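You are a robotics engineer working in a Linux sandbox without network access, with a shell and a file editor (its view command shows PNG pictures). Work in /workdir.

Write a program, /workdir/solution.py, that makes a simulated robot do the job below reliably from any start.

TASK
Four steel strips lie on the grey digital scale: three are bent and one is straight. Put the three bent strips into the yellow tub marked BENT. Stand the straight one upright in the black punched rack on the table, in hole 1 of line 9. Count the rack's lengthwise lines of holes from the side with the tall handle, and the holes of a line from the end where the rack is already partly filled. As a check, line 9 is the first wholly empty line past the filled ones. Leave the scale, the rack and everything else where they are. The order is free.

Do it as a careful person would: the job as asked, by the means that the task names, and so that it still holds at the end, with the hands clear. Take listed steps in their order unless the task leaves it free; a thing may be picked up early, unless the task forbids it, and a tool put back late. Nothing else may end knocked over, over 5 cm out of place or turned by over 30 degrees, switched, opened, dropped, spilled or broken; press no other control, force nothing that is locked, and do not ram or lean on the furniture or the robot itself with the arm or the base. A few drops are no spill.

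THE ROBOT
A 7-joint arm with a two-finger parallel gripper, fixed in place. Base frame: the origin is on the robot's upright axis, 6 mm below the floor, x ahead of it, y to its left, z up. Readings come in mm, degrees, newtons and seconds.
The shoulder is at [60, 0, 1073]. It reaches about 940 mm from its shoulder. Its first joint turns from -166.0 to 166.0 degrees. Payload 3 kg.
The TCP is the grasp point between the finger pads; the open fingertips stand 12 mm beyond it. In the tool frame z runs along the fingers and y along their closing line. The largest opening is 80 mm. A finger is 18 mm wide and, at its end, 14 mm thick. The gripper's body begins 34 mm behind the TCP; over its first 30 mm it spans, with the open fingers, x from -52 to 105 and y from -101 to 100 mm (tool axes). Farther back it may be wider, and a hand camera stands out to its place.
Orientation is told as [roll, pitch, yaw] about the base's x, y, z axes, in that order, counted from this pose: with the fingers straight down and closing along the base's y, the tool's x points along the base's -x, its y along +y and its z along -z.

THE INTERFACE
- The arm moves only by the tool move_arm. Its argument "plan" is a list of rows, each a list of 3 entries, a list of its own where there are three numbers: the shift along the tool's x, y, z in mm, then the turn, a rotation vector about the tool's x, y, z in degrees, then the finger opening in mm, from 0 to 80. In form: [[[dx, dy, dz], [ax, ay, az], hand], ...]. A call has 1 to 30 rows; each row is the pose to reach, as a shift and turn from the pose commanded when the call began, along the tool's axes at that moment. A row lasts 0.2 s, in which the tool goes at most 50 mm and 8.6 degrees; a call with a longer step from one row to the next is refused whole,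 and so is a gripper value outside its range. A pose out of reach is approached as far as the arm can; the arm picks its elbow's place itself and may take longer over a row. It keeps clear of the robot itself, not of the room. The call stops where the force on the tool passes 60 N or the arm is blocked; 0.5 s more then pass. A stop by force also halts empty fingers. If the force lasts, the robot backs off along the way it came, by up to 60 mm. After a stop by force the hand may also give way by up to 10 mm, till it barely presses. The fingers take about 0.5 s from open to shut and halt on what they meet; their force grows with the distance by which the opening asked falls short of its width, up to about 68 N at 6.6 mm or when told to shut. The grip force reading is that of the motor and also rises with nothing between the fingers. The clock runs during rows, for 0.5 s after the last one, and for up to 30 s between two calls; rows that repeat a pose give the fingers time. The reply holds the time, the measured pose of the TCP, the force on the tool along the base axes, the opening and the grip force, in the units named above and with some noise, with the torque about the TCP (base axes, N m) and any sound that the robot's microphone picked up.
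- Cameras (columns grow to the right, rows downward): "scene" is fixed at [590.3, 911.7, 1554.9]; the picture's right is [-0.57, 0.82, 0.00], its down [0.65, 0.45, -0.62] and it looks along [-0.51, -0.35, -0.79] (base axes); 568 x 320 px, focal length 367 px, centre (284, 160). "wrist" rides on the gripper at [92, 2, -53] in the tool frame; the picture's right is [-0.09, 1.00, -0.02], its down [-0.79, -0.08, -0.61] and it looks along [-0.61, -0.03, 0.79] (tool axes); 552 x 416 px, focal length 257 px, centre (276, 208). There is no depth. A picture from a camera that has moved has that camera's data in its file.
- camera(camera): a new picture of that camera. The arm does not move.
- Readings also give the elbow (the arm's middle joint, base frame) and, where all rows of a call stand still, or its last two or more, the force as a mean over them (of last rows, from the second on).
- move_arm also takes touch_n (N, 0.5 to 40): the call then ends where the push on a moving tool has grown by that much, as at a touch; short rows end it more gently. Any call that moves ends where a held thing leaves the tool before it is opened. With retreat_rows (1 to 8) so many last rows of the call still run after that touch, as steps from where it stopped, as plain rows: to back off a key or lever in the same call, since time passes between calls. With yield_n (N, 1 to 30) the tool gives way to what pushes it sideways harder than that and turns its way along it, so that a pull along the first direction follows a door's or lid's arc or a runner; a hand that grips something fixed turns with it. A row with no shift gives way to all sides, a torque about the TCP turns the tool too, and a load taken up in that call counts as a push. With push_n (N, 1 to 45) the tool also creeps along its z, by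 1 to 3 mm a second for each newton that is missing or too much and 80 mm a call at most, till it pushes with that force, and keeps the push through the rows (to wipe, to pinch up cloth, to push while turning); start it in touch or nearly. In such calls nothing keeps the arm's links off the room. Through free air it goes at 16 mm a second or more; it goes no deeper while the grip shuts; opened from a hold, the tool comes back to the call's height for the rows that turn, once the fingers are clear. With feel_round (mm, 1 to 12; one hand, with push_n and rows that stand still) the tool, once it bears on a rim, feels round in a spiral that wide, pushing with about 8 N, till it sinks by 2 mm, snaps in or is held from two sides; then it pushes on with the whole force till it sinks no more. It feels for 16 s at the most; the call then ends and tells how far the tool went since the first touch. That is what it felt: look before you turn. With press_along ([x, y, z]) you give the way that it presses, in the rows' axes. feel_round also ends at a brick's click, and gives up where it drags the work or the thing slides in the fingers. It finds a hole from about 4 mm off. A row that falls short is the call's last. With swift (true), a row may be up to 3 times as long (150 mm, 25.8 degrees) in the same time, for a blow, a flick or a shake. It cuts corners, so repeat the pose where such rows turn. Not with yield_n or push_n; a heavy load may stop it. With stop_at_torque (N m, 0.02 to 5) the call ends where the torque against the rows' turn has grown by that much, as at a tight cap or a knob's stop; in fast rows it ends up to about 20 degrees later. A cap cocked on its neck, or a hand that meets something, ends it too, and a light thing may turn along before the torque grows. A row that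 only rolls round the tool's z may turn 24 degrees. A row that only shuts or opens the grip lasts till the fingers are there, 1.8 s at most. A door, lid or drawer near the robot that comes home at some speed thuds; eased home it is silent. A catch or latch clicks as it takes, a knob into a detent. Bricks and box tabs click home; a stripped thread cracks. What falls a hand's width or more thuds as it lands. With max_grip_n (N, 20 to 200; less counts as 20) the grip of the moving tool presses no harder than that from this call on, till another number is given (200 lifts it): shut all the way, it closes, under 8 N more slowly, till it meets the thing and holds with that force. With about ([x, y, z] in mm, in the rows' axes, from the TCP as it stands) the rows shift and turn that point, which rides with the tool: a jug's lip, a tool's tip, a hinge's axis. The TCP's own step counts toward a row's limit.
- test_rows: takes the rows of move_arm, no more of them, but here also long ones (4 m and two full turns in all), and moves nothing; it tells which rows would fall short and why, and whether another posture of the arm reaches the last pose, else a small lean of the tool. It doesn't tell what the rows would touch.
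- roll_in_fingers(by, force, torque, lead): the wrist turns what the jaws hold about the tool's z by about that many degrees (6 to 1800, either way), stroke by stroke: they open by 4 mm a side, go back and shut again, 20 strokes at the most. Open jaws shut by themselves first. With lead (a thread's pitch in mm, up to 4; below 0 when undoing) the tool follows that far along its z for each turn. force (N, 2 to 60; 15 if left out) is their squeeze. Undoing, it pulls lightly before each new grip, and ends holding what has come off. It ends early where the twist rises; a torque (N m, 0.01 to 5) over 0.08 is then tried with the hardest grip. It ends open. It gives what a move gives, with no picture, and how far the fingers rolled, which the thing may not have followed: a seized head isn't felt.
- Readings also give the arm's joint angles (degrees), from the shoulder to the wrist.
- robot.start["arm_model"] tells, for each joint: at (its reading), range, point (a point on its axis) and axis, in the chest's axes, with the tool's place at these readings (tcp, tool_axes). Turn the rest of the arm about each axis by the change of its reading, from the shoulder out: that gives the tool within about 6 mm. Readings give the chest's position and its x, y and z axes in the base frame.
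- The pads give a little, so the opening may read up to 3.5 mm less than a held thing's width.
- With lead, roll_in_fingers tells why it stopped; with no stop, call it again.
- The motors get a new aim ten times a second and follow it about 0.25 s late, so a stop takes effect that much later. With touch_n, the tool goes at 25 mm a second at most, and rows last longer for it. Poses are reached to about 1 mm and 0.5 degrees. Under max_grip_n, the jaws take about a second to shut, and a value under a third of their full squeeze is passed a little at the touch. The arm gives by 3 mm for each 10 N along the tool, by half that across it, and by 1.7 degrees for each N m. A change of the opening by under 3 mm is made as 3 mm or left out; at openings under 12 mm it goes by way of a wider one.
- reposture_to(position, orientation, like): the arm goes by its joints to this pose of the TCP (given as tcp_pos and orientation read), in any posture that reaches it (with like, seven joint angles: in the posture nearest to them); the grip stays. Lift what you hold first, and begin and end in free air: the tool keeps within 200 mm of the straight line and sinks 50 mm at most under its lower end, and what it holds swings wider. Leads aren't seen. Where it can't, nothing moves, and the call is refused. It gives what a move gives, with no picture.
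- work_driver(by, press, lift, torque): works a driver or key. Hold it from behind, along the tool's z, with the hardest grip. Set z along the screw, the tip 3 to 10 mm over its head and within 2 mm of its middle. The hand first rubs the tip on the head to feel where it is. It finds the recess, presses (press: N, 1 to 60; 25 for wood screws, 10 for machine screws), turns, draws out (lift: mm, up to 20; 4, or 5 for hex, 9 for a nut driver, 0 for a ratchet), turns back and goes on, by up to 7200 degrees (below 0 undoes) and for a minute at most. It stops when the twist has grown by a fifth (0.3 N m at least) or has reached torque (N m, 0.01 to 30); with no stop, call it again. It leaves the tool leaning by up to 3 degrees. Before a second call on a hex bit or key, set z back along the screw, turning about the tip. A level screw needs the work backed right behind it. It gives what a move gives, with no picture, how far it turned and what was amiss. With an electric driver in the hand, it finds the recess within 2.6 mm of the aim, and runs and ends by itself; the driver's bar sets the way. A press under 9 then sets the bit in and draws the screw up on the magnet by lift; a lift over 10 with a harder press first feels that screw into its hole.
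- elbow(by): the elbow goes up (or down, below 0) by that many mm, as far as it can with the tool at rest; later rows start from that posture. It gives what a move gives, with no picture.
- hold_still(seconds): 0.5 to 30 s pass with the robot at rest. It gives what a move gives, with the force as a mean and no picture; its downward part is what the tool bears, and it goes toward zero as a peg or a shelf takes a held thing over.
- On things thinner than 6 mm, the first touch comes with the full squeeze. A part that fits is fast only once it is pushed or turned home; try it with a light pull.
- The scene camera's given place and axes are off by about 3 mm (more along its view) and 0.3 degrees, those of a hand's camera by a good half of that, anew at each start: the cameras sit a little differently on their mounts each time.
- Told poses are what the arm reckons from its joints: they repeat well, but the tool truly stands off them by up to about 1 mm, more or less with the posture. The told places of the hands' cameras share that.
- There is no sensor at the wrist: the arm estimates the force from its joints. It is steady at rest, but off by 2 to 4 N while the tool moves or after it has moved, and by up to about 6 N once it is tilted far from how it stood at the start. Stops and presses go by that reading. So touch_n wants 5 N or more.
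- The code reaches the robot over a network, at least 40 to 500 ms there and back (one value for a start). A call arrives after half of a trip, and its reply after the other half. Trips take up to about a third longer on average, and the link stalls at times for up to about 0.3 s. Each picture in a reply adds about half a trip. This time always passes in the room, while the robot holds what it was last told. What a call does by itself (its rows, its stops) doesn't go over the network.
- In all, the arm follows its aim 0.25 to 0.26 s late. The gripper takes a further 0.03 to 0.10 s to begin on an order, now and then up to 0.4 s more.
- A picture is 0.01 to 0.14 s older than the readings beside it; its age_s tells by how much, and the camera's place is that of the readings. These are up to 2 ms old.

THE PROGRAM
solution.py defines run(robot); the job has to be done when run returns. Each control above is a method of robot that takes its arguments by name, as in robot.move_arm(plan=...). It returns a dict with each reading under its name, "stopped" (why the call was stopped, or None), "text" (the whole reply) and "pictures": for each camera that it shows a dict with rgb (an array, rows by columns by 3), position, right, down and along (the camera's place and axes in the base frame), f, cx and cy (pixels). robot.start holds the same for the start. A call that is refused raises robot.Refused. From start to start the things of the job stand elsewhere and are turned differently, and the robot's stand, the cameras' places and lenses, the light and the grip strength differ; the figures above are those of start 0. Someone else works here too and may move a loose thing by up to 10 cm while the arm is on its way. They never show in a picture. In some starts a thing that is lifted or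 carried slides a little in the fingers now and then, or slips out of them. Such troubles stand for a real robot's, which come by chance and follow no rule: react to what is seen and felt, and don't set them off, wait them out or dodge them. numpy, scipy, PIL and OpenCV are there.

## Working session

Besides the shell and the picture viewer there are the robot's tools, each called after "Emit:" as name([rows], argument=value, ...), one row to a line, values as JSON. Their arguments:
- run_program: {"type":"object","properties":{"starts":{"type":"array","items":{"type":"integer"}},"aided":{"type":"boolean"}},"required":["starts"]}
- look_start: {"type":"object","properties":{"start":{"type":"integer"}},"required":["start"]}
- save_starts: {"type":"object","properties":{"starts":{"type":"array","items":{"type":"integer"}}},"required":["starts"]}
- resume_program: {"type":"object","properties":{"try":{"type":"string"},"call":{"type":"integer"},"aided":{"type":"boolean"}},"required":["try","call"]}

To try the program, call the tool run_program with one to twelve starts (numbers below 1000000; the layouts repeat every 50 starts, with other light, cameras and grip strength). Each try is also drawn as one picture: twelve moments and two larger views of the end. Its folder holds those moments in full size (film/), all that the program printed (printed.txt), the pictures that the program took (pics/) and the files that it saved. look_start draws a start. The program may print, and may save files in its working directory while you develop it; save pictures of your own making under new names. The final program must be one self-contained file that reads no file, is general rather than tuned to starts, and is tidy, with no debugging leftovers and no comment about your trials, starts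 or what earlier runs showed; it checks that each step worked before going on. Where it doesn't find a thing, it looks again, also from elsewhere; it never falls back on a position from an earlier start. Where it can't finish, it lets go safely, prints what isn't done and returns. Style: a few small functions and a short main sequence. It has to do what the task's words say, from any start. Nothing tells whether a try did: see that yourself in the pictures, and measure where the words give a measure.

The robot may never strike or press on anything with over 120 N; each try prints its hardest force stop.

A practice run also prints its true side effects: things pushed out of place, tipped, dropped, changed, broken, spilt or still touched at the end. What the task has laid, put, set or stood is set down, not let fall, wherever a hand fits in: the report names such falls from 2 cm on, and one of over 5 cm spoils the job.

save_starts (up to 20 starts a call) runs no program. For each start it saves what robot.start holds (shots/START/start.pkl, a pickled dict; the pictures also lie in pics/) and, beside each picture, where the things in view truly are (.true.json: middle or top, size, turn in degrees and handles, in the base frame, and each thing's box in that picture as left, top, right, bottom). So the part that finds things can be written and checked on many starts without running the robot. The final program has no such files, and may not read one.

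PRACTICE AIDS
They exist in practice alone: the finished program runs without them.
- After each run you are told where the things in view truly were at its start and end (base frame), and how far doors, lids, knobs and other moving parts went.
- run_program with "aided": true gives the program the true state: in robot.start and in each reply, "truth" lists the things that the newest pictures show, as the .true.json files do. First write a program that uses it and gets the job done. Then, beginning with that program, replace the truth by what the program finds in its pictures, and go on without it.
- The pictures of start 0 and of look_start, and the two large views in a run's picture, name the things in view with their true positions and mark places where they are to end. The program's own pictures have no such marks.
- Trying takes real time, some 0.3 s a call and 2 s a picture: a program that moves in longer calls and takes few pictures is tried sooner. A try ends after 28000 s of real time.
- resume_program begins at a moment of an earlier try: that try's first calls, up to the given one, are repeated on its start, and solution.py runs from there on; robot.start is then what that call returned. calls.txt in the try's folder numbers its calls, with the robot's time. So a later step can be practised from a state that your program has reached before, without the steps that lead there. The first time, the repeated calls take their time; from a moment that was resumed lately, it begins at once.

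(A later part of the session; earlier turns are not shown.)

```bash
cd /workdir && cat src/h_plan.py src/i_job.py
```

```text
# ---------------------------------------------------------------- choosing a grasp

def hand_points(opening):
    """Points on the underside of the fingers, the body, its plug box and the camera, in tool axes."""
    gap = opening / 2
    faces = ((-9, 9, gap, gap + 14, 12), (-10, 10, gap, gap + 19, -4), (-11, 11, gap, gap + 28, -18),
             (-26, 26, 0, 102, -34), (-60, 0, 0, 20, -42), (0, 112, 0, 40, -42))
    return np.array([(x, side * y, z) for x0, x1, y0, y1, z in faces for side in (-1, 1)
                     for x in np.linspace(x0, x1, 6) for y in np.linspace(y0, y1, 6)])


def grasp_tcp(grasp, z):
    """The TCP at which the lowest edge of the fingertips is at height z."""
    edge = [-FINGER_HALF * np.sign(grasp.tilt), 0, FINGERTIP]
    return xyz(grasp.at, z) - tool_axes(grasp.azimuth, grasp.tilt) @ edge


def room_for(bench, grasp, strip, others):
    """The least room in mm that a grasp leaves; -inf if it is out of reach or a solid is in the way."""
    tcp = grasp_tcp(grasp, strip.z)
    if not bench.arm.reaches(tcp, grasp.azimuth, grasp.tilt):
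        return -np.inf
    hand = tcp + hand_points(grasp.opening) @ tool_axes(grasp.azimuth, grasp.tilt).T
    to_solids = min(np.maximum(outside(level(hand), thing, size), hand[:, 2] - thing.z).min() - 2
                    for thing, size in bench.solids() if thing.z > strip.z + 1)
    if to_solids < -1:
        return -np.inf
    own, foreign = ((points - grasp.at) / unit(grasp.azimuth) for points in (spine(strip), others))
    footprint = complex(2 * FINGER_HALF, grasp.opening + 2 * FINGER_THICK)
    return min(grasp.opening / 2 - 2.5 - abs(own.imag[abs(own.real) < FINGER_HALF + 1]).max(),
               outside(foreign, Thing(0, 1, 0), footprint).min(initial=99) - 2.5, to_solids)


def best_grasp(bench, strip, costed):
    """The best of some (cost, grasp) pairs, and the room that it leaves."""
    others = bench.strip_points()
    rooms = [room_for(bench, grasp, strip, others) for _, grasp in costed]
    k = np.argmax([min(room, 4.5) - cost - (distance(grasp.at, bench.grasps) < 2)
                   for room, (cost, grasp) in zip(rooms, costed)])
    DBG('grasp', rooms[k], costed[k][0], costed[k][1].at.real, costed[k][1].at.imag, *costed[k][1][1:])
    return costed[k][1], rooms[k]


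def middle_grasps(strip):
    """Grasps across a strip, the cheaper the nearer to its middle and to upright they are."""
    holds = [(0, unit(angle(strip.legs[0] - strip.legs[1])))] + list(product((10, 18, 26), strip.legs))
    knee = strip.at + 2 * sum(strip.legs)
    return [(out / 12 + abs(aside) / 20 + abs(skew) / 25 + abs(tilt) / 20 + (20 - opening) / 30,
             Grasp((strip.at + out * way if out else knee) + 1j * aside * way,
                   angle(way) + back + skew, tilt, opening))
            for (out, way), aside, back, skew, tilt, opening
            in product(holds, (0, -2, 2), (0, 180), (0, -15, 15), (0, 18, -18), (20, 15))]


# ---------------------------------------------------------------- the steps

def choose(bench, strips, bent, least=CLEAR, most_tries=2):
    """The strip of this kind to take next, if there is one."""
    def tries(strip):
        return np.sum(distance(np.array(bench.grasps), spine(strip)) < 6)

    choice = [strip for strip in strips if is_bent(strip) == bent and strip.score > least
              and tries(strip) < most_tries and not bench.tub_holds(strip)]
    return max(choice, key=lambda strip: strip.score - 0.2 * tries(strip), default=None)


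def hover(bench, strip, grasp):
    """Stop above a strip with the fingers ready, and see that it still lies there."""
    arm = bench.arm
    arm.opening = grasp.opening
    arm.move(grasp_tcp(grasp, max(strip.z + 55, bench.table + 85)), (grasp.azimuth, grasp.tilt))
    grid = Grid(strip.at, strip.z + STRIP_SHOWS, 50, 1)
    seen = refine_strip(grid, strip_fields(grid, [arm.picture()], bench.scale), strip)
    DBG('hover', seen.score, abs(seen.at - strip.at))
    return seen.score > 0.2


def pick(bench, strip, grasp, sink=8):
    """Come down on a strip till the fingertips touch what it lies on, or sink past it, and grip it."""
    arm, on_scale = bench.arm, abs(strip.z - bench.scale.z) < 0.1
    found_before = distance(grasp.at, bench.grasps) < 8
    bench.grasps.append(grasp.at)
    if not (hover(bench, strip, grasp) or found_before):
        raise Trouble("the strip isn't seen where it lay")
    arm.settle(grasp_tcp(grasp, (strip.z if on_scale else bench.rack.z) + 8))
    arm.lower(grasp_tcp(grasp, strip.z - sink))
    DBG('touch', arm.tcp[2] - grasp_tcp(grasp, strip.z)[2])
    if arm.tcp[2] > grasp_tcp(grasp, strip.z + 7)[2]:
        raise Trouble("something is in the fingers' way")
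    if strip.z < bench.scale.z - 1:     # pressed on the table, the fingers would ride up on a flat strip
        arm.move(arm.tcp + [0, 0, 1])
    arm.take(xyz(spine(strip).mean(), strip.z + 1), grasp.tilt)
    if on_scale and grasp.tilt == 0:
        bench.touched_scale(arm.tcp[2] - FINGERTIP)


def pick_by_middle(bench, strip):
    if not strip:
        raise Trouble("no strip is found that can be taken")
    bench.strips = [other for other in bench.strips if other is not strip]
    grasp, room = best_grasp(bench, strip, middle_grasps(strip))
    if room == -np.inf:
        bench.grasps.append(strip.at)
        raise Trouble("the fingers can't get at a strip")
    pick(bench, strip, grasp)


def let_go(bench):
    arm = bench.arm
    arm.grip(max(arm.width + 8, 14))
    arm.rise(bench.table + 115)


def swing(bench, *stages):
    """Turn the hand between pointing down and nearly level, by (tilt, height) stages over the scale."""
    arm, scale = bench.arm, bench.scale
    for tilt, height in stages:
        arm.move(xyz(scale.at, scale.z + height), (arm.easy_azimuth(scale.at, tilt) - 125 * (tilt == 0), tilt))


def leave_rack(bench):
    bench.arm.rise(bench.rack.z + 80)
    swing(bench, (UPRIGHT, 125), (0, 125))


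def lower_to_scale(bench, height):
    """Bring the held strip level over a free place near the scale's middle, pointing at its near edge."""
    arm, scale = bench.arm, bench.scale
    places = scale.at + scale.way * Grid(5 + 5j, 0, 45, 10).at.ravel()
    place = places[np.argmax(np.minimum(distance(places, bench.strip_points()), 50) - abs(places - scale.at) / 20)]
    if arm.tilt > 40:
        leave_rack(bench)
    aim = angle(bench.near_edge), arm.load_tilt
    arm.rise(max(bench.table + 75, arm.tcp[2] + 25))
    arm.carry(place, arm.tcp[2], (arm.azimuth, arm.tilt))
    arm.carry(place, bench.table + 75, aim)
    arm.lower(xyz(level(arm.tcp), grasp_tcp(Grasp(0, *aim, 0), scale.z + height)[2]), step=4)


def carry_over_tub(bench, z):
    """Carry the held strip to the tub by the shortest way off the scale, and see that the tub is there."""
    arm, heading = bench.arm, unit(angle(bench.tub.at - bench.scale.at))
    arm.rise(z + 8)
    arm.carry(bench.scale.at + 70 * heading, z + 8, (angle(-heading), 0))
    for _ in range(3):
        too_far = max(arm.stretch(xyz(bench.tub.at, z)) - EASY_STRETCH, 0)
        arm.carry(bench.tub.at - too_far * unit(angle(bench.tub.at)), z, (angle(-heading), 0))
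        if bench.tub_stayed():
            return
    raise Trouble("the views of the tub don't agree")


def tub_places(bench, z):
    """Places and azimuths for the next strip in the tub, best first: across it beside the others."""
    arm, tub = bench.arm, bench.tub
    places = [(tub.at + slot * tub.way,
               min(angle(tub.way) + turn + np.array([0, 180]), key=lambda azimuth: arm.twist(tub.at, azimuth)))
              for slot, turn in ((24 * (bench.in_tub - 1), 90), (0, 0), (-24, 90), (24, 90))]
    return sorted(places, key=lambda place: max(arm.stretch(xyz(place[0], z)), MOST_STRETCH))


def lay_in_tub(bench):
    arm = bench.arm
    over_rim = bench.table + TUB_HEIGHT + FINGERTIP + 4 + abs(arm.load_tilt)
    over_floor = bench.table + TUB_FLOOR + FINGERTIP + 7
    carry_over_tub(bench, over_rim)
    for at, azimuth in tub_places(bench, over_floor):
        arm.carry(at, over_rim, (azimuth, 0))
        arm.lower(xyz(level(arm.tcp), over_floor), step=4)
        if arm.tcp[2] < over_floor + 20:
            break
        arm.rise(over_rim)
    else:
        raise Trouble("the hand doesn't get down into the tub")
    let_go(bench)
    if not bench.tub_stayed():
        raise Trouble("the tub has been moved")


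def tub_bent_strip(bench):
    strip = choose(bench, bench.locate_strips(), bent=True, most_tries=8)
    if not strip:
        strays = bench.strays(bench.tub.at)
        if sum(is_bent(s) and bench.tub_holds(s) and s.score > CLEAR for s in strays) >= BENT_STRIPS:
            bench.in_tub = BENT_STRIPS
            return
        strip = choose(bench, bench.strips, bent=True, least=FAINT) or choose(bench, strays, bent=True)
    pick_by_middle(bench, strip)
    lay_in_tub(bench)
    bench.in_tub += 1


def take_by_end(bench, strip):
    """Lay the straight strip over the scale's edge, and take that end deep between the pads."""
    arm, scale, out = bench.arm, bench.scale, unit(angle(bench.near_edge))
    pick_by_middle(bench, strip)
    arm.load[1] = 0
    lower_to_scale(bench, 6)
    arm.carry(scale.at + bench.near_edge + (OVERHANG - LEG) * out, arm.tcp[2], arm.aim)
    arm.lower(arm.tcp - [0, 0, 5])
    strip = Strip(level(arm.tcp + arm.tool @ arm.load), (out, -out), scale.z, 0)
    let_go(bench)
    bench.grasps.pop()
    pick(bench, strip, Grasp(strip.at + LEG * out, angle(out), END_TILT, 20), END_SINK)
    arm.rise(arm.tcp[2] + END_SINK + 10)
    arm.move(xyz(scale.at, scale.z + 70), step=25)
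    swing(bench, (0, 70), (UPRIGHT, 104))


def take_by_top(bench, foot, azimuth):
    """Take a strip that stands on its end, with the hand as it is to go into the rack."""
    arm, way, aim = bench.arm, unit(azimuth), (azimuth, UPRIGHT)
    top = max(foot[2], bench.rack.z - HOLE_DEPTH) + 2 * LEG
    tcp = xyz(level(foot) + (END_SINK + 2) * way, top) - tool_axes(*aim) @ [FINGER_HALF, 0, FINGERTIP]
    bench.grasps.append(level(foot))
    arm.opening = 20
    swing(bench, (0, 125), (UPRIGHT, 125))
    arm.move(xyz(level(tcp) - 25 * way, arm.tcp[2]), aim)
    arm.lower(tcp - xyz(25 * way, 0), step=5)
    arm.lower(tcp, step=3)
    arm.take(foot + [0, 0, LEG], END_TILT)
    arm.rise(bench.rack.z + 78)


def approach_rack(bench, azimuth):
    """Stop short of the rack with the upright strip, to see that the rack is still there."""
    arm, rack = bench.arm, bench.rack
    for offset in (-7.5 - 4j, -9 - 8j, -5 - 6j):
        arm.move(xyz(hole_places(rack, offset), rack.z + 78), (azimuth + 10, UPRIGHT), step=25)
        if bench.sight_rack(arm.picture(), rack.at, rack.z):
            break
    else:
        bench.sightings = []
    if len(bench.sightings) < 4:
        raise Trouble("the rack isn't seen where it stood")


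def feel_into_hole(bench, azimuth):
    """Lower the upright strip into the goal hole; where it bears on the plate, try beside that."""
    def pose(depth, lean=0, aside=0):
        aim = azimuth, UPRIGHT + lean
        above = xyz(bench.rack.at + 1j * aside * unit(azimuth), bench.rack.z + FREE_LENGTH - depth)
        return above - tool_axes(*aim) @ gripped, aim

    arm = bench.arm
    gripped = arm.load * [1, 0, 1] + (FREE_LENGTH - LEG) * tool_axes(0, UPRIGHT)[2]
    arm.move(*pose(-14), step=25)
    view = arm.picture()
    offsets, pixels = match_holes(view, bench.rack, find_holes(view, bench.rack.at, bench.rack.z, 140)[2], 3)
    if len(offsets) < 15:
        bench.sightings = []
        raise Trouble("the rack isn't seen where it stood")
    bench.rack = adjust(bench.rack, bench.sightings + [(view, offsets, pixels)])[0]
    DBG('rack at', bench.rack.at.real, bench.rack.at.imag, angle(bench.rack.along), bench.rack.z, len(offsets), *gripped)

    depth = -6
    for lean, aside in FEELS:
        arm.settle(*pose(min(depth, 0) - 4, lean, aside))
        DBG_peek(arm)
        arm.lower(pose(8, lean, aside)[0])
        if arm.tcp[2] < pose(5, lean, aside)[0][2]:
            arm.lower(pose(HOLE_DEPTH + 2, lean, aside)[0], step=2)
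        depth = pose(0, lean, aside)[0][2] - arm.tcp[2]
        DBG('depth', lean, aside, depth)
        DBG_peek(arm)
        if depth > HOLE_DEPTH - 15:
            return
        arm.move(*pose(min(depth, 0) - 4, lean, aside), step=8)
    raise Trouble("the strip doesn't go into the hole")


def rack_straight_strip(bench):
    arm, azimuth = bench.arm, angle(bench.rack.along + 1.05 * bench.rack.across)
    strip = choose(bench, bench.locate_strips(), bent=False, most_tries=8)
    foot = None if strip else bench.standing_strip()
    if foot is not None:
        take_by_top(bench, foot, azimuth + 10)
    else:
        strip = (strip or choose(bench, bench.strays(bench.rack.at), bent=False)
                 or choose(bench, bench.strips, bent=False, least=FAINT))
        if not strip and bench.new_in_goal_hole():
            bench.in_rack = True
            return
        take_by_end(bench, strip)
    approach_rack(bench, azimuth)
    feel_into_hole(bench, azimuth)
    arm.grip(14)
    arm.move(arm.tcp + xyz(-25 * unit(azimuth), 8), step=8)
    leave_rack(bench)
    bench.in_rack = bench.new_in_goal_hole()
    if not bench.in_rack:
        raise Trouble("the strip isn't seen standing in its hole")


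def get_clear(bench):
    """After a step that failed: put down what is held, and raise the hand."""
    arm = bench.arm
    if arm.holding:
        lower_to_scale(bench, 2)
        let_go(bench)
    elif bench.scale:
        if arm.opening == 0:
            arm.grip(14)
        arm.rise(bench.table + 130)
        if arm.tilt > 40:
            leave_rack(bench)


def persist(bench, step, done):
    """Repeat a step till its part of the job is done; after a failure get clear and start afresh."""
    failures = Counter()

    def works(action):
        try:
            action(bench)
            return True
        except (Trouble, bench.arm.robot.Refused) as trouble:
            print(f"A step didn't work: {trouble}.")
            failures[str(trouble)] += 1

    while not done() and max(failures.values(), default=0) < 5 and len(bench.grasps) < 25:
        if not (works(Bench.survey) and works(step)) and not any(works(get_clear) for _ in range(3)):
            return


def run(robot):
    bench = Bench(Arm(robot))
    persist(bench, tub_bent_strip, lambda: bench.in_tub >= BENT_STRIPS)
    persist(bench, rack_straight_strip, lambda: bench.in_rack)
    if bench.in_tub < BENT_STRIPS:
        print(f"Not done: only {bench.in_tub} of the {BENT_STRIPS} bent strips are known to be in the tub.")
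    if not bench.in_rack:
        print("Not done: the straight strip isn't known to stand in hole 1 of line 9.")
    DBG_end(bench)
```

```bash
cd /workdir && cat src/b_pics.py src/c_find.py src/d_rack.py src/e_strips.py
```

```text
# ---------------------------------------------------------------- pictures

class View:
    """A picture with its camera; mount is the hand camera's shift and turn off its told place."""

    def __init__(self, picture, tool=np.eye(3), mount=np.zeros(6)):
        self.picture, self.tool, self.mount = picture, tool, mount
        self.rgb = np.ascontiguousarray(picture["rgb"], np.uint8)
        self.clear = np.ones(self.rgb.shape[:2], np.uint8)

    @property
    def eye(self):
        return self.picture["position"] + self.tool @ self.mount[:3]

    def pixels(self, points):
        p = self.picture
        turn = Rotation.from_rotvec(self.tool @ self.mount[3:], degrees=True).as_matrix()
        rays = (points - self.eye) @ (turn @ np.column_stack([p["right"], p["down"], p["along"]]))
        return p["f"] * rays[..., :2] / np.maximum(rays[..., 2:], 10) + [p["cx"] - 0.5, p["cy"] - 0.5]

    def shows(self, points):
        return ndimage.map_coordinates(self.clear, self.pixels(points).T[::-1], order=0) > 0

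    def silhouette(self, points):
        hull = cv2.convexHull(np.round(self.pixels(points) * 8).astype(np.int32))
        return cv2.fillConvexPoly(np.zeros_like(self.clear), hull, 1, shift=3)

    def hide_fingers(self, tcp, opening):
        for side in (-1, 1):
            corners = [(x, side * (opening / 2 + y), z) for x in (-13, 13)
                       for y, z in ((-3, 13), (17, 13), (-3, -10), (5, -45), (32, -20), (32, -45))]
            self.clear[self.silhouette(tcp + np.array(corners) @ self.tool.T) > 0] = 0

    def rescale(self, at, z, size):
        """Place and height of a thing that seems size times too large when taken to be at z."""
        return level(self.eye) + (at - level(self.eye)) / size, self.eye[2] + (z - self.eye[2]) / size


class Grid:
    """A level square of cells onto which pictures are laid flat."""

    def __init__(self, middle, z, half, step):
        ticks = np.arange(-half, half, step)
        self.at, self.z, self.step = middle + ticks + 1j * ticks[:, None], z, step

    def lay(self, view):
        """The picture on the cells, and which cells it shows."""
        pixels = view.pixels(xyz(self.at, self.z)).astype(np.float32)
        seen = cv2.erode(cv2.remap(view.clear, pixels, None, cv2.INTER_NEAREST), np.ones((5, 5)))
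        return cv2.remap(view.rgb, pixels, None, cv2.INTER_CUBIC, borderMode=cv2.BORDER_REPLICATE), seen

    def read(self, field, at):
        cell = (at - self.at[0, 0]) / self.step
        return ndimage.map_coordinates(field, [cell.imag, cell.real], order=1)

    def fit(self, field, points, values):
        """How well a field bears out a figure, given as the values expected at its points."""
        return np.mean((self.read(field, points) * np.conj(values)).real)

    def sweep(self, field, points, values):
        """The same as fit, with the figure's origin on each cell in turn."""
        cells = points / self.step
        reach = int(max(abs(cells.real).max(), abs(cells.imag).max())) + 1
        ticks = np.arange(-reach, reach + 1)[:, None]
        rows, columns = (np.maximum(0, 1 - abs(ticks - part)) for part in (cells.imag, cells.real))
        kernel = (rows * values) @ columns.T / len(points)
        return sum(cv2.filter2D(np.float32(part(field)), -1, np.float32(part(kernel)), borderType=cv2.BORDER_CONSTANT)
                   for part in (np.real, np.imag) if part(kernel).any())


def shade(image):
    return np.log(np.float32(image) + 20)


def edges(image, faint):
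    """For each cell a number up to 1 in size: the square of the normal of the edge there."""
    down, across = np.gradient(cv2.GaussianBlur(image, (0, 0), 0.7), axis=(0, 1))
    slope = np.atleast_3d(across + 1j * down)
    return np.mean(slope ** 2, -1) / (np.mean(abs(slope) ** 2, -1) + faint ** 2)


# ---------------------------------------------------------------- finding the scale and the tub

def find_scale(view, near, z, reach):
    """The scale, known by its outline, its display and its plain top; None if it isn't seen."""
    grid = Grid(near, z, reach, 2.5)
    image, seen = grid.lay(view)
    field = edges(shade(image), 0.02) * seen
    (rim, rim_edges), (display, display_edges) = outline(SCALE_SIZE, 18, 2), outline(DISPLAY_SIZE, 1, 1)
    points, values = np.r_[rim, display + DISPLAY_AT], np.r_[rim_edges, display_edges]
    rough = cv2.blur(abs(field), (45, 45))
    ways = unit(np.arange(0, 360, 4))
    scores = np.array([grid.sweep(field, points * way, values * way ** 2) - 0.5 * rough for way in ways])
    k, row, column = np.unravel_index(scores.argmax(), scores.shape)

    def pose(x):
        return grid.at[row, column] + complex(x[0], x[1]), ways[k] * unit(x[2]), 1 + x[3] / 100

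    def score(x):
        at, way, size = pose(x)
        return grid.fit(field, at + points * way * size, values * way ** 2) - (x[3] / 25) ** 2

    best, value = climb(score, [2, 2, 2, 2])
    at, way, size = pose(best)
    at, z = view.rescale(at, z, size)
    DBG('scale', value, rough[row, column], np.max(scores.max(0) * (abs(grid.at - grid.at[row, column]) > 60)))
    return Thing(at, way, z) if value - 0.5 * rough[row, column] > 0.35 else None


def yellow(view):
    """From -1 to 1 for each pixel, with the colour cast taken out by the brightest ones."""
    rgb = cv2.GaussianBlur(np.float32(view.rgb), (0, 0), 1) + 3
    light = rgb[(rgb.max(-1) < 250) & (view.clear > 0)]
    light = light[light.min(-1) >= np.percentile(light.min(-1), 85)]
    red, green, blue = np.moveaxis(np.log(rgb / np.median(light, 0)), -1, 0)
    return np.clip(np.minimum(green - blue - 0.22, 0.8 * (green - blue) - abs(red - green)) * 10, -1, 1) * view.clear


def find_tub(view, near, table, reach):
    """The tub, by the yellow patch that its shape covers; None if it isn't seen."""
    colour = np.float32(yellow(view))
    grid = Grid(near, table + TUB_HEIGHT / 2, reach, 5)
    flat = cv2.remap(colour, view.pixels(xyz(grid.at, grid.z)).astype(np.float32), None, cv2.INTER_LINEAR)
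    first = grid.at.flat[cv2.GaussianBlur(np.maximum(flat, 0), (0, 0), 7).argmax()]
    rim, base = outline(TUB_SIZE, 16, 6)[0], outline(TUB_BASE, 12, 6)[0]

    def cover(x, way):
        at, way = first + complex(x[0], x[1]), way * unit(x[2])
        return view.silhouette(np.r_[xyz(at + rim * way, table + TUB_HEIGHT), xyz(at + base * way, table)])

    fits = [(*climb(lambda x: np.sum(colour * cover(x, way)) / 1000, [15, 15, 15]), way)
            for way in unit([0, 45, 90, 135])]
    best, _, way = max(fits, key=lambda fit: fit[1])
    tub = Thing(first + complex(best[0], best[1]), way * unit(best[2]), table + TUB_HEIGHT)
    inside = cover(best, way) * view.clear
    around = (cv2.dilate(inside, np.ones((25, 25))) - cv2.dilate(inside, np.ones((7, 7)))) * view.clear
    shown = view.shows(xyz(tub.at + rim * tub.way, tub.z)).mean()
    DBG('tub', shown, np.sum(colour * inside) / (inside.sum() + 1), np.sum(colour * around) / (around.sum() + 1))
    return tub if shown > 0.55 and colour[inside > 0].mean() > 0.4 and colour[around > 0].mean() < -0.2 else None


# ---------------------------------------------------------------- finding the rack

def hole_offsets(line, number):
    """Places of holes from the goal hole, in pitches: along the lines, and toward the handle."""
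    return number - 1 + (line - GOAL_LINE) % 2 / 2 + 1j * (GOAL_LINE - line)


def hole_places(rack, offsets):
    return rack.at + rack.along * offsets.real + rack.across * offsets.imag


def fit_pattern(spots):
    """One hole, the step along a line and the step to the next line, from scattered holes."""
    middle = spots[np.argmax((abs(spots - spots[:, None]) < 35).sum(1))]
    close = spots[np.argsort(abs(spots - middle))[:60]] - middle

    def order(guess):
        local = close / guess
        along, across = local.real / HOLE_PITCH, local.imag / LINE_PITCH
        return [np.exp(2j * np.pi * wave).mean() for wave in (along - across / 2, across, along + across / 2)]

    guesses = np.outer(np.arange(0.92, 1.09, 0.02), unit(np.arange(0, 180, 1.5))).ravel()
    guess = max(guesses, key=lambda g: np.sum(np.abs(order(g))))
    slant, across, _ = np.angle(order(guess)) / (2 * np.pi)
    pattern = guess * np.array([0, HOLE_PITCH, 1j * LINE_PITCH])
    pattern[0] = middle + (slant + across / 2) * pattern[1] + across * pattern[2]
    terms = np.array([(1, i + j % 2 / 2, j) for i, j in product(range(-20, 21), repeat=2)])
    for reach in (50, 90, 150):
        misses = abs(spots[:, None] - terms @ pattern)
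        good = (misses.min(1) < 1.5) & (abs(spots - middle) < reach)
        if good.sum() >= 12:
            pattern = np.linalg.lstsq(terms[misses.argmin(1)][good], spots[good], rcond=None)[0]
    return pattern


def find_holes(view, near, z, reach):
    """A grid, how much each cell looks like a hole's middle (0 where unseen), and the clear holes."""
    grid = Grid(near, z, reach, 0.5)
    image, seen = grid.lay(view)
    ring = unit(np.arange(0, 360, 6))
    roundness = grid.sweep(edges(shade(image).mean(-1), 0.015) * seen, HOLE_RADIUS * ring, ring ** 2)
    spots = grid.at[(roundness == ndimage.maximum_filter(roundness, 13)) & (roundness > 0.4)]
    return grid, (np.clip(roundness, 0, 0.5) - 0.2) * cv2.erode(seen, np.ones((13, 13))), spots


def match_holes(view, rack, spots, slack):
    """Offsets and pixels of those spots that lie on holes of the rack's empty lines."""
    offsets = hole_offsets(*np.mgrid[GOAL_LINE:LINES + 1, 1:11].reshape(2, -1))
    misses = abs(hole_places(rack, offsets)[:, None] - spots)
    found, nearest = np.nonzero(misses < slack)
    return offsets[found], view.pixels(xyz(spots[nearest], rack.z))


def find_rack(view, near, z, reach):
    """The rack and its empty holes in the picture; None unless its filled end and its sides show."""
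    grid, holed, spots = find_holes(view, near, z, reach)
    if len(spots) < 30:
        return None
    origin, along, across = fit_pattern(spots)

    line, number = np.mgrid[-1:LINES + 3, -1:8].reshape(2, -1)
    punched = (line >= 1) & (line <= LINES) & (number >= 1)
    weights = np.where(punched, (line >= GOAL_LINE) | (line == 1), -1)
    offsets = hole_offsets(line, number)
    goals = hole_places(Rack(origin, along, across, z), hole_offsets(*np.mgrid[-12:30, -24:25].reshape(2, -1)))
    racks = [Rack(goals[:, None], end * along, side * across, z) for end, side in product((1, -1), repeat=2)]
    votes = np.array([grid.read(holed, hole_places(rack, offsets)) * weights for rack in racks])
    turn, k = np.unravel_index(votes.sum(-1).argmax(), votes.shape[:2])
    rack, vote = racks[turn]._replace(at=goals[k]), votes[turn, k]

    empty = (line >= GOAL_LINE) & (line <= LINES)
    borders = (empty & (number == 0), empty & (number == 1),
               (line == LINES) & (number >= 1), (line == LINES + 1) & (number >= 1))
    offsets, pixels = match_holes(view, rack, spots, 1)
    DBG('rack', len(spots), len(offsets), *np.sort(votes.sum(-1).ravel())[::-1][:2], *[vote[b].mean() for b in borders])
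    if len(offsets) < 25 or min(vote[border].mean() for border in borders) < 0.06:
        return None
    size = np.sqrt(abs(along * across) / (HOLE_PITCH * LINE_PITCH))
    at, z = view.rescale(rack.at, z, size)
    return Rack(at, rack.along / size, rack.across / size, z), (view, offsets, pixels)


def adjust(rack, sightings):
    """The rack and the hand camera's mount that agree best with the holes of several views.

    Each posture of the arm has a small error of its own; the rack is given for the last one.
    """
    way, side = unit(angle(rack.along)), np.sign((rack.across / rack.along).imag)
    spread = np.r_[0.4, 0.4, np.repeat([1.5, 0.15] + [0.4, 0.04] * len(sightings), 3)]

    def model(x):
        return Rack(rack.at + complex(x[0], x[1]), way * unit(x[3]) * HOLE_PITCH * (1 + x[4] / 100),
                    way * unit(x[3] + 90 * side) * LINE_PITCH * (1 + x[5] / 100), rack.z + x[2])

    def misses(x):
        now, parts = model(x), [x[4:] / spread]
        for (view, offsets, pixels), pose_error in zip(sightings, x[12:].reshape(-1, 6)):
            moved = View(view.picture, view.tool, x[6:12] + pose_error)
            parts.append((moved.pixels(xyz(hole_places(now, offsets), now.z)) - pixels).ravel() / 0.6)
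        return np.concatenate(parts)

    best = optimize.least_squares(misses, np.zeros(4 + len(spread))).x
    DBG('adjust', *best[4:12], *best[-6:-3])
    best[:3] -= sightings[-1][0].tool @ best[-6:-3]
    return model(best), best[6:12]


# ---------------------------------------------------------------- finding the strips

def thin_parts(grid, view):
    """What is left of a picture when all that is wider than a strip is taken out."""
    image, seen = grid.lay(view)
    return shade(image) - shade(cv2.medianBlur(image, 15)), seen


def marked(parts, faint):
    power = np.mean(cv2.GaussianBlur(parts, (0, 0), 0.7) ** 2, -1)
    return power / (power + faint ** 2)


def newly_marked(grid, view, earlier, slack):
    """How plainly each cell shows something that an earlier view didn't show within slack cells."""
    (now, seen), (before, _) = thin_parts(grid, view), thin_parts(grid, earlier)
    now, before = (cv2.GaussianBlur(parts, (0, 0), 0.6) for parts in (now, before))
    around = np.ones((2 * slack + 1, 2 * slack + 1))
    usual = np.minimum(cv2.erode(before, around), 0), np.maximum(cv2.dilate(before, around), 0)
    return marked(now - np.clip(now, *usual), 0.06) * seen


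def newly_standing(views, earlier, at, half, heights):
    """A grid, and how plainly all the views show something new upright over each of its cells."""
    grids = [Grid(at, z, half, 1) for z in heights]
    marks = [np.mean([cv2.blur(newly_marked(grid, view, before, 1), (3, 3)) for grid in grids], 0)
             for view, before in zip(views, earlier)]
    return grids[0], np.mean(np.sqrt(np.abs(marks)), 0) ** 2


def scale_lines(at, scale):
    """The edges that the scale's rim and its printed name make."""
    local, rim = (at - scale.at) / scale.way, abs(outside(at, scale, SCALE_SIZE)) < 7
    sides = rim & (abs(local.real) > SCALE_SIZE.real / 2 - 7)
    name = outside(at - NAME_AT * scale.way, scale, NAME_SIZE) < 0
    return np.select([sides, rim | name], [1, -1]) * scale.way ** 2


def strip_fields(grid, views, scale, earlier=None):
    """Edges and marks of thin things; given earlier views from the same places, of new ones only."""
    edge, mark, count = 0, 0, 0
    for k, view in enumerate(views):
        parts, seen = thin_parts(grid, view)
        count = count + seen
        if earlier:
            new = cv2.blur(newly_marked(grid, view, earlier[k], 2), (3, 3))
            seen = seen * np.clip(3 * cv2.dilate(new, np.ones((5, 5))) - 0.3, 0, 1)
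        edge, mark = edge + seen * edges(parts, 0.025), mark + seen * marked(parts, 0.06)
    lines = 0 if earlier else scale_lines(grid.at, scale)
    edge, mark = edge - 0.8 * lines * np.maximum((edge * np.conj(lines)).real, 0), mark * (1 - abs(lines) / 2)
    return edge / np.maximum(count, 1), mark / np.maximum(count, 1)


def leg_score(fit, edge, mark, leg):
    """Both sides of a leg are edges, with a mark between them and none beside or beyond."""
    middle = np.arange(3, LEG)
    sides = [fit(edge, (middle + side * 2.8j) * leg, -leg ** 2) for side in (1, -1)]
    points = np.concatenate([middle + 2j, middle - 2j, middle + 6j, middle - 6j, LEG + np.arange(1, 7, 0.5)])
    signs = np.where(np.arange(len(points)) < 2 * len(middle), 1, -1)
    return 0.6 * np.minimum(*sides) + 0.9 * fit(mark, points * leg, signs)


def refine_strip(grid, fields, strip):
    def model(x):
        bend = x[3] * is_bent(strip)
        return strip.at + complex(x[0], x[1]), (strip.legs[0] * unit(x[2]), strip.legs[1] * unit(x[2] + bend))

    def scores(x):
        at, legs = model(x)
        return [leg_score(lambda field, points, values: grid.fit(field, at + points, values), *fields, leg)
                for leg in legs]

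    best = climb(lambda x: sum(scores(x)), [1, 1, 2, 2])[0]
    return Strip(*model(best), strip.z, min(scores(best)))


def centre_lengthwise(grid, edge, strip):
    """Slide a straight strip along itself till the edges of its sides stop at its two ends."""
    beyond = np.linspace(-4.5, 4.5, 10)
    ends = np.array([(LEG - 1.5 + beyond + side) * leg for side, leg in product((-2.8j, 2.8j), strip.legs)])
    values = np.sign(beyond) * strip.legs[0] ** 2
    places = strip.at + strip.legs[0] * np.arange(-10, 10, 0.25)
    return strip._replace(at=max(places, key=lambda at: grid.fit(edge, at + ends, values) - abs(at - strip.at) / 300))


def find_strips(grid, fields, allowed):
    """The strips whose middles lie on the allowed cells, the clearest first."""
    ways = unit(np.arange(0, 360, 5))
    legs = np.array([leg_score(grid.sweep, *fields, way) for way in ways])
    turns = [(180 + bend) // 5 for bend in (0, *range(20, 65, 5))]
    scores = np.max([np.minimum(legs, np.roll(legs, turn, 0)).max(0) for turn in turns], 0) * allowed
    strips = []
    for _ in range(12):
        row, column = np.unravel_index(scores.argmax(), scores.shape)
        if scores[row, column] < 0.2:
            break
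        here = legs[:, row, column]
        k, turn = max(product(range(len(ways)), turns), key=lambda p: min(here[p[0]], here[p[0] - p[1]]))
        strip = Strip(grid.at[row, column], (ways[k], ways[k - turn]), grid.z - STRIP_SHOWS, 0)
        scores[distance(grid.at, spine(strip)) < 8] = 0
        strip = refine_strip(grid, fields, strip)
        if all(np.mean(distance(spine(strip), spine(other)) < 4) < 0.25 for other in strips):
            strips.append(strip if is_bent(strip) else centre_lengthwise(grid, fields[0], strip))
    DBG('strips', *[f'{"SB"[int(is_bent(s))]}{s.score:.2f}@{s.at:.0f}' for s in strips])
    return sorted(strips, key=lambda strip: -strip.score)
```

```bash
cd /workdir && cat dev/kin.py dev/build.py dev/dbg.py; ls shots runs; tail -60 solution.py; cat runs/022*/printed.txt | head -80
```

```text
class Model:
    """The arm's kinematics, in the base frame."""
    def __init__(self, start):
        m = start["arm_model"]
        origin, axes = np.array(start["chest position"]), np.array(start["chest axes"]).T
        self.at = np.array(m["at"])
        self.low, self.high = np.array(m["range"]).T
        self.points = origin + np.array(m["point"] + [m["tcp"]]) @ axes.T
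        self.axes = np.array(m["axis"]) @ axes.T
        self.axes /= np.linalg.norm(self.axes, axis=1, keepdims=True)
        self.tool = axes @ np.array(m["tool_axes"]).T
    def forward(self, q):
        turns = Rot.from_rotvec(self.axes * np.radians(q - self.at)[:, None]).as_matrix()
        R, points, axes = np.eye(3), [self.points[0]], []
        for k in range(7):
            axes.append(R @ self.axes[k])
            R = R @ turns[k]
            points.append(points[-1] + R @ (self.points[k + 1] - self.points[k]))
        return np.array(points), np.array(axes), R @ self.tool
    def solve(self, p, R, q):
        """Joint angles near q for a pose, with the elbow held high; None if out of reach."""
        q = np.array(q, float)
        for k in range(60):
            points, axes, now = self.forward(q)
            miss = np.r_[(p - points[7]) / 300, Rot.from_matrix(R @ now.T).as_rotvec()]
            J = np.vstack([np.cross(axes, points[7] - points[:7]).T / 300, axes.T])
            inverse = J.T @ np.linalg.inv(J @ J.T + 1e-3 * np.eye(6))
            wish = np.clip(q, self.low + 20, self.high - 20) - q
            wish[2] -= 0.3 * q[2]
            null = np.linalg.svd(J)[2][6]
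            step = np.degrees(inverse @ miss) + (k < 45) * null * (null @ wish)
            q = np.clip(q + step / max(1, np.abs(step).max() / 15), self.low + 3, self.high - 3)
            if np.abs(step).max() < 0.1:
                break
        return q if np.linalg.norm(miss) < 0.01 else None
import glob,sys
src=''.join(open(f).read() for f in sorted(glob.glob('/workdir/src/*.py')))
if 'final' in sys.argv: src=''.join(l for l in src.splitlines(True) if 'DBG' not in l)
else: src+='\n\n'+open('/workdir/dev/dbg.py').read()
if 'inject' in sys.argv: src+=open('/workdir/dev/inject.py').read()
compile(src,'solution.py','exec'); open('/workdir/solution.py','w').write(src); print(len(src.splitlines()),'lines')
import pickle as _pk, time as _tm
_LOG = open('log.txt', 'w'); _N = [0]; _T0 = _tm.time(); _SHORT = []
def _w(*a): print(*a, file=_LOG, flush=True)
_print = print
def print(*a, **k):
    if 'file' not in k: _w('!!', *a)
    _print(*a, **k)
def DBG(*a):
    a = [x if isinstance(x, str) else round(float(x), 2) for x in a]; _w('  ', *a)
    if a[0] in ('depth', 'touch'): _SHORT.append(' '.join(map(str, a)))
def DBG_move(arm, poses, options, r):
    _w('go', np.round(poses[-1], 1).tolist(), len(poses), 'T' * bool(options), 'err', np.round(r['tcp_pos'] - poses[-1][:3], 1).tolist(), 'F', r['wrist_force'], 'w', r['gripper_width'], 'q', np.round(r['joint angles']).astype(int).tolist(), 't', r['clock'], (r['stopped'] or '')[:60])
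def DBG_snap(arm, r):
    p = dict(r['pictures']['wrist']); p.update(tcp=arm.tcp.copy(), R=arm.tool.copy(), truth=r.get('truth'), width=arm.width, mount=arm.mount.copy())
    _pk.dump(p, open(f'{_N[0]:02d}_v.pkl', 'wb')); _w('snap', _N[0], round(_tm.time() - _T0)); _N[0] += 1
    for q in p['truth'] or []:
        if q['name'] in ('bent strip', 'fallen strip') and np.linalg.norm(q['centre'] - arm.tcp) < 50: _w('   truth', q['name'], q['centre'], 'tool', ((q['centre'] - arm.tcp) @ arm.tool).round(1), q['yaw'], q['tilt'])
def DBG_end(bench):
    print('end', bench.in_tub, bench.in_rack, np.round(bench.rack.at, 1), round(bench.rack.z, 1), '|'.join(_SHORT), round(_tm.time() - _T0))
def DBG_peek(arm):
    if 'truth' in arm.robot.start: arm.picture()
runs:
005_start50
006_start50
007_start0
007_start40
007_start59
008_start0
008_start27
008_start59
009_start0
009_start27
009_start59
010_start104
010_start109
010_start118
010_start127
010_start140
010_start147
010_start150
010_start154
011_start109
011_start118
011_start147
011_start150
013_start27
014_start27
015_start27
016_start1
016_start2
017_start109
017_start2
018_start5
018_start7
020_start7
021_start7
022_start7

shots:
0
1
100
18
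2
27
37
4
40
47
5
50
54
59
68
7
77
9
    while not done() and max(failures.values(), default=0) < 5 and len(bench.grasps) < 25:
        if not (works(Bench.survey) and works(step)) and not any(works(get_clear) for _ in range(3)):
            return


def run(robot):
    bench = Bench(Arm(robot))
    persist(bench, tub_bent_strip, lambda: bench.in_tub >= BENT_STRIPS)
    persist(bench, rack_straight_strip, lambda: bench.in_rack)
    if bench.in_tub < BENT_STRIPS:
        print(f"Not done: only {bench.in_tub} of the {BENT_STRIPS} bent strips are known to be in the tub.")
    if not bench.in_rack:
        print("Not done: the straight strip isn't known to stand in hole 1 of line 9.")
    DBG_end(bench)


import pickle as _pk, time as _tm
_LOG = open('log.txt', 'w'); _N = [0]; _T0 = _tm.time(); _SHORT = []
def _w(*a): print(*a, file=_LOG, flush=True)
_print = print
def print(*a, **k):
    if 'file' not in k: _w('!!', *a)
    _print(*a, **k)
def DBG(*a):
    a = [x if isinstance(x, str) else round(float(x), 2) for x in a]; _w('  ', *a)
    if a[0] in ('depth', 'touch'): _SHORT.append(' '.join(map(str, a)))
def DBG_move(arm, poses, options, r):
    _w('go', np.round(poses[-1], 1).tolist(), len(poses), 'T' * bool(options), 'err', np.round(r['tcp_pos'] - poses[-1][:3], 1).tolist(), 'F', r['wrist_force'], 'w', r['gripper_width'], 'q', np.round(r['joint angles']).astype(int).tolist(), 't', r['clock'], (r['stopped'] or '')[:60])
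def DBG_snap(arm, r):
    p = dict(r['pictures']['wrist']); p.update(tcp=arm.tcp.copy(), R=arm.tool.copy(), truth=r.get('truth'), width=arm.width, mount=arm.mount.copy())
    _pk.dump(p, open(f'{_N[0]:02d}_v.pkl', 'wb')); _w('snap', _N[0], round(_tm.time() - _T0)); _N[0] += 1
    for q in p['truth'] or []:
        if q['name'] in ('bent strip', 'fallen strip') and np.linalg.norm(q['centre'] - arm.tcp) < 50: _w('   truth', q['name'], q['centre'], 'tool', ((q['centre'] - arm.tcp) @ arm.tool).round(1), q['yaw'], q['tilt'])
def DBG_end(bench):
    print('end', bench.in_tub, bench.in_rack, np.round(bench.rack.at, 1), round(bench.rack.z, 1), '|'.join(_SHORT), round(_tm.time() - _T0))
def DBG_peek(arm):
    if 'truth' in arm.robot.start: arm.picture()

def run(robot):
    import re
    arm = Arm(robot); goal = np.array([240.6, 477.4, 1032.2]); R = tool_axes(219.9, 16)
    def say(n, r): print(n, r.get('tcp_pos'), r.get('joint angles'), r.get('elbow'), r.get('clock'), r['stopped']); arm.note(r)
    def row(p, R): return [((p - arm.tcp) @ arm.tool).tolist(), Rotation.from_matrix(arm.tool.T @ R).as_rotvec(degrees=True).tolist(), 80.]
    sh = level(arm.shoulder); way = unit(angle(level(arm.tcp) - sh)); way2 = unit(angle(level(goal) - sh)); good = []
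    for r in (330, 406, 500, 600, 700, 770):
        out = []
        for up in (0, 100, 200, 300, 400):
            vias = [xyz(sh + r * w, arm.tcp[2] + up) for w in (way, unit(angle(way + way2)), way2)]
            t = robot.test_rows(plan=[row(v, arm.tool) for v in vias] + [row(goal, R)]); s = t.get('would fall short', '')
            ok = not re.search(r'row \d', s); out.append('OK' if ok else s.split('(')[0][4:].replace(', ', '') + ('b' if 'body' in s else 'r'))
            if ok: good.append(vias); last = {k: v for k, v in t.items() if k not in ('truth', 'pictures')}
        print(r, out)
    if good:
        print(last)
        for p, aim in [(v, None) for v in good[0]] + [(goal, (219.9, 16))]:
            try: arm.move(p, aim)
            except Trouble as e: print(e)
            say('move', robot.hold_still(seconds=0.5))
        arm.move(np.array([330, 400, 1150.]), (330, 0)); arm.move(np.array([330, 400, 1150.]), (380, -40)); arm.picture()
    raise RuntimeError('end of experiment')
330 ['1234 b', '1234 b', '1234 b', '1234 b', '1234 b']
406 ['234 b', '234 b', '1234 b', '1234 b', '1234 b']
500 ['234 b', '234 b', '234 b', '1234 b', '1234 b']
600 ['234 b', '234 b', '1234 b', '1234 b', '1234 b']
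700 ['1234 b', '1234 b', '1234 b', '1234 b', '1234 b']
770 ['1234 b', '1234 b', '1234 b', '1234 b', '1234 b']
Traceback (most recent call last):
  File "solution.py", line 1153, in run
    raise RuntimeError('end of experiment')
RuntimeError: end of experiment
```

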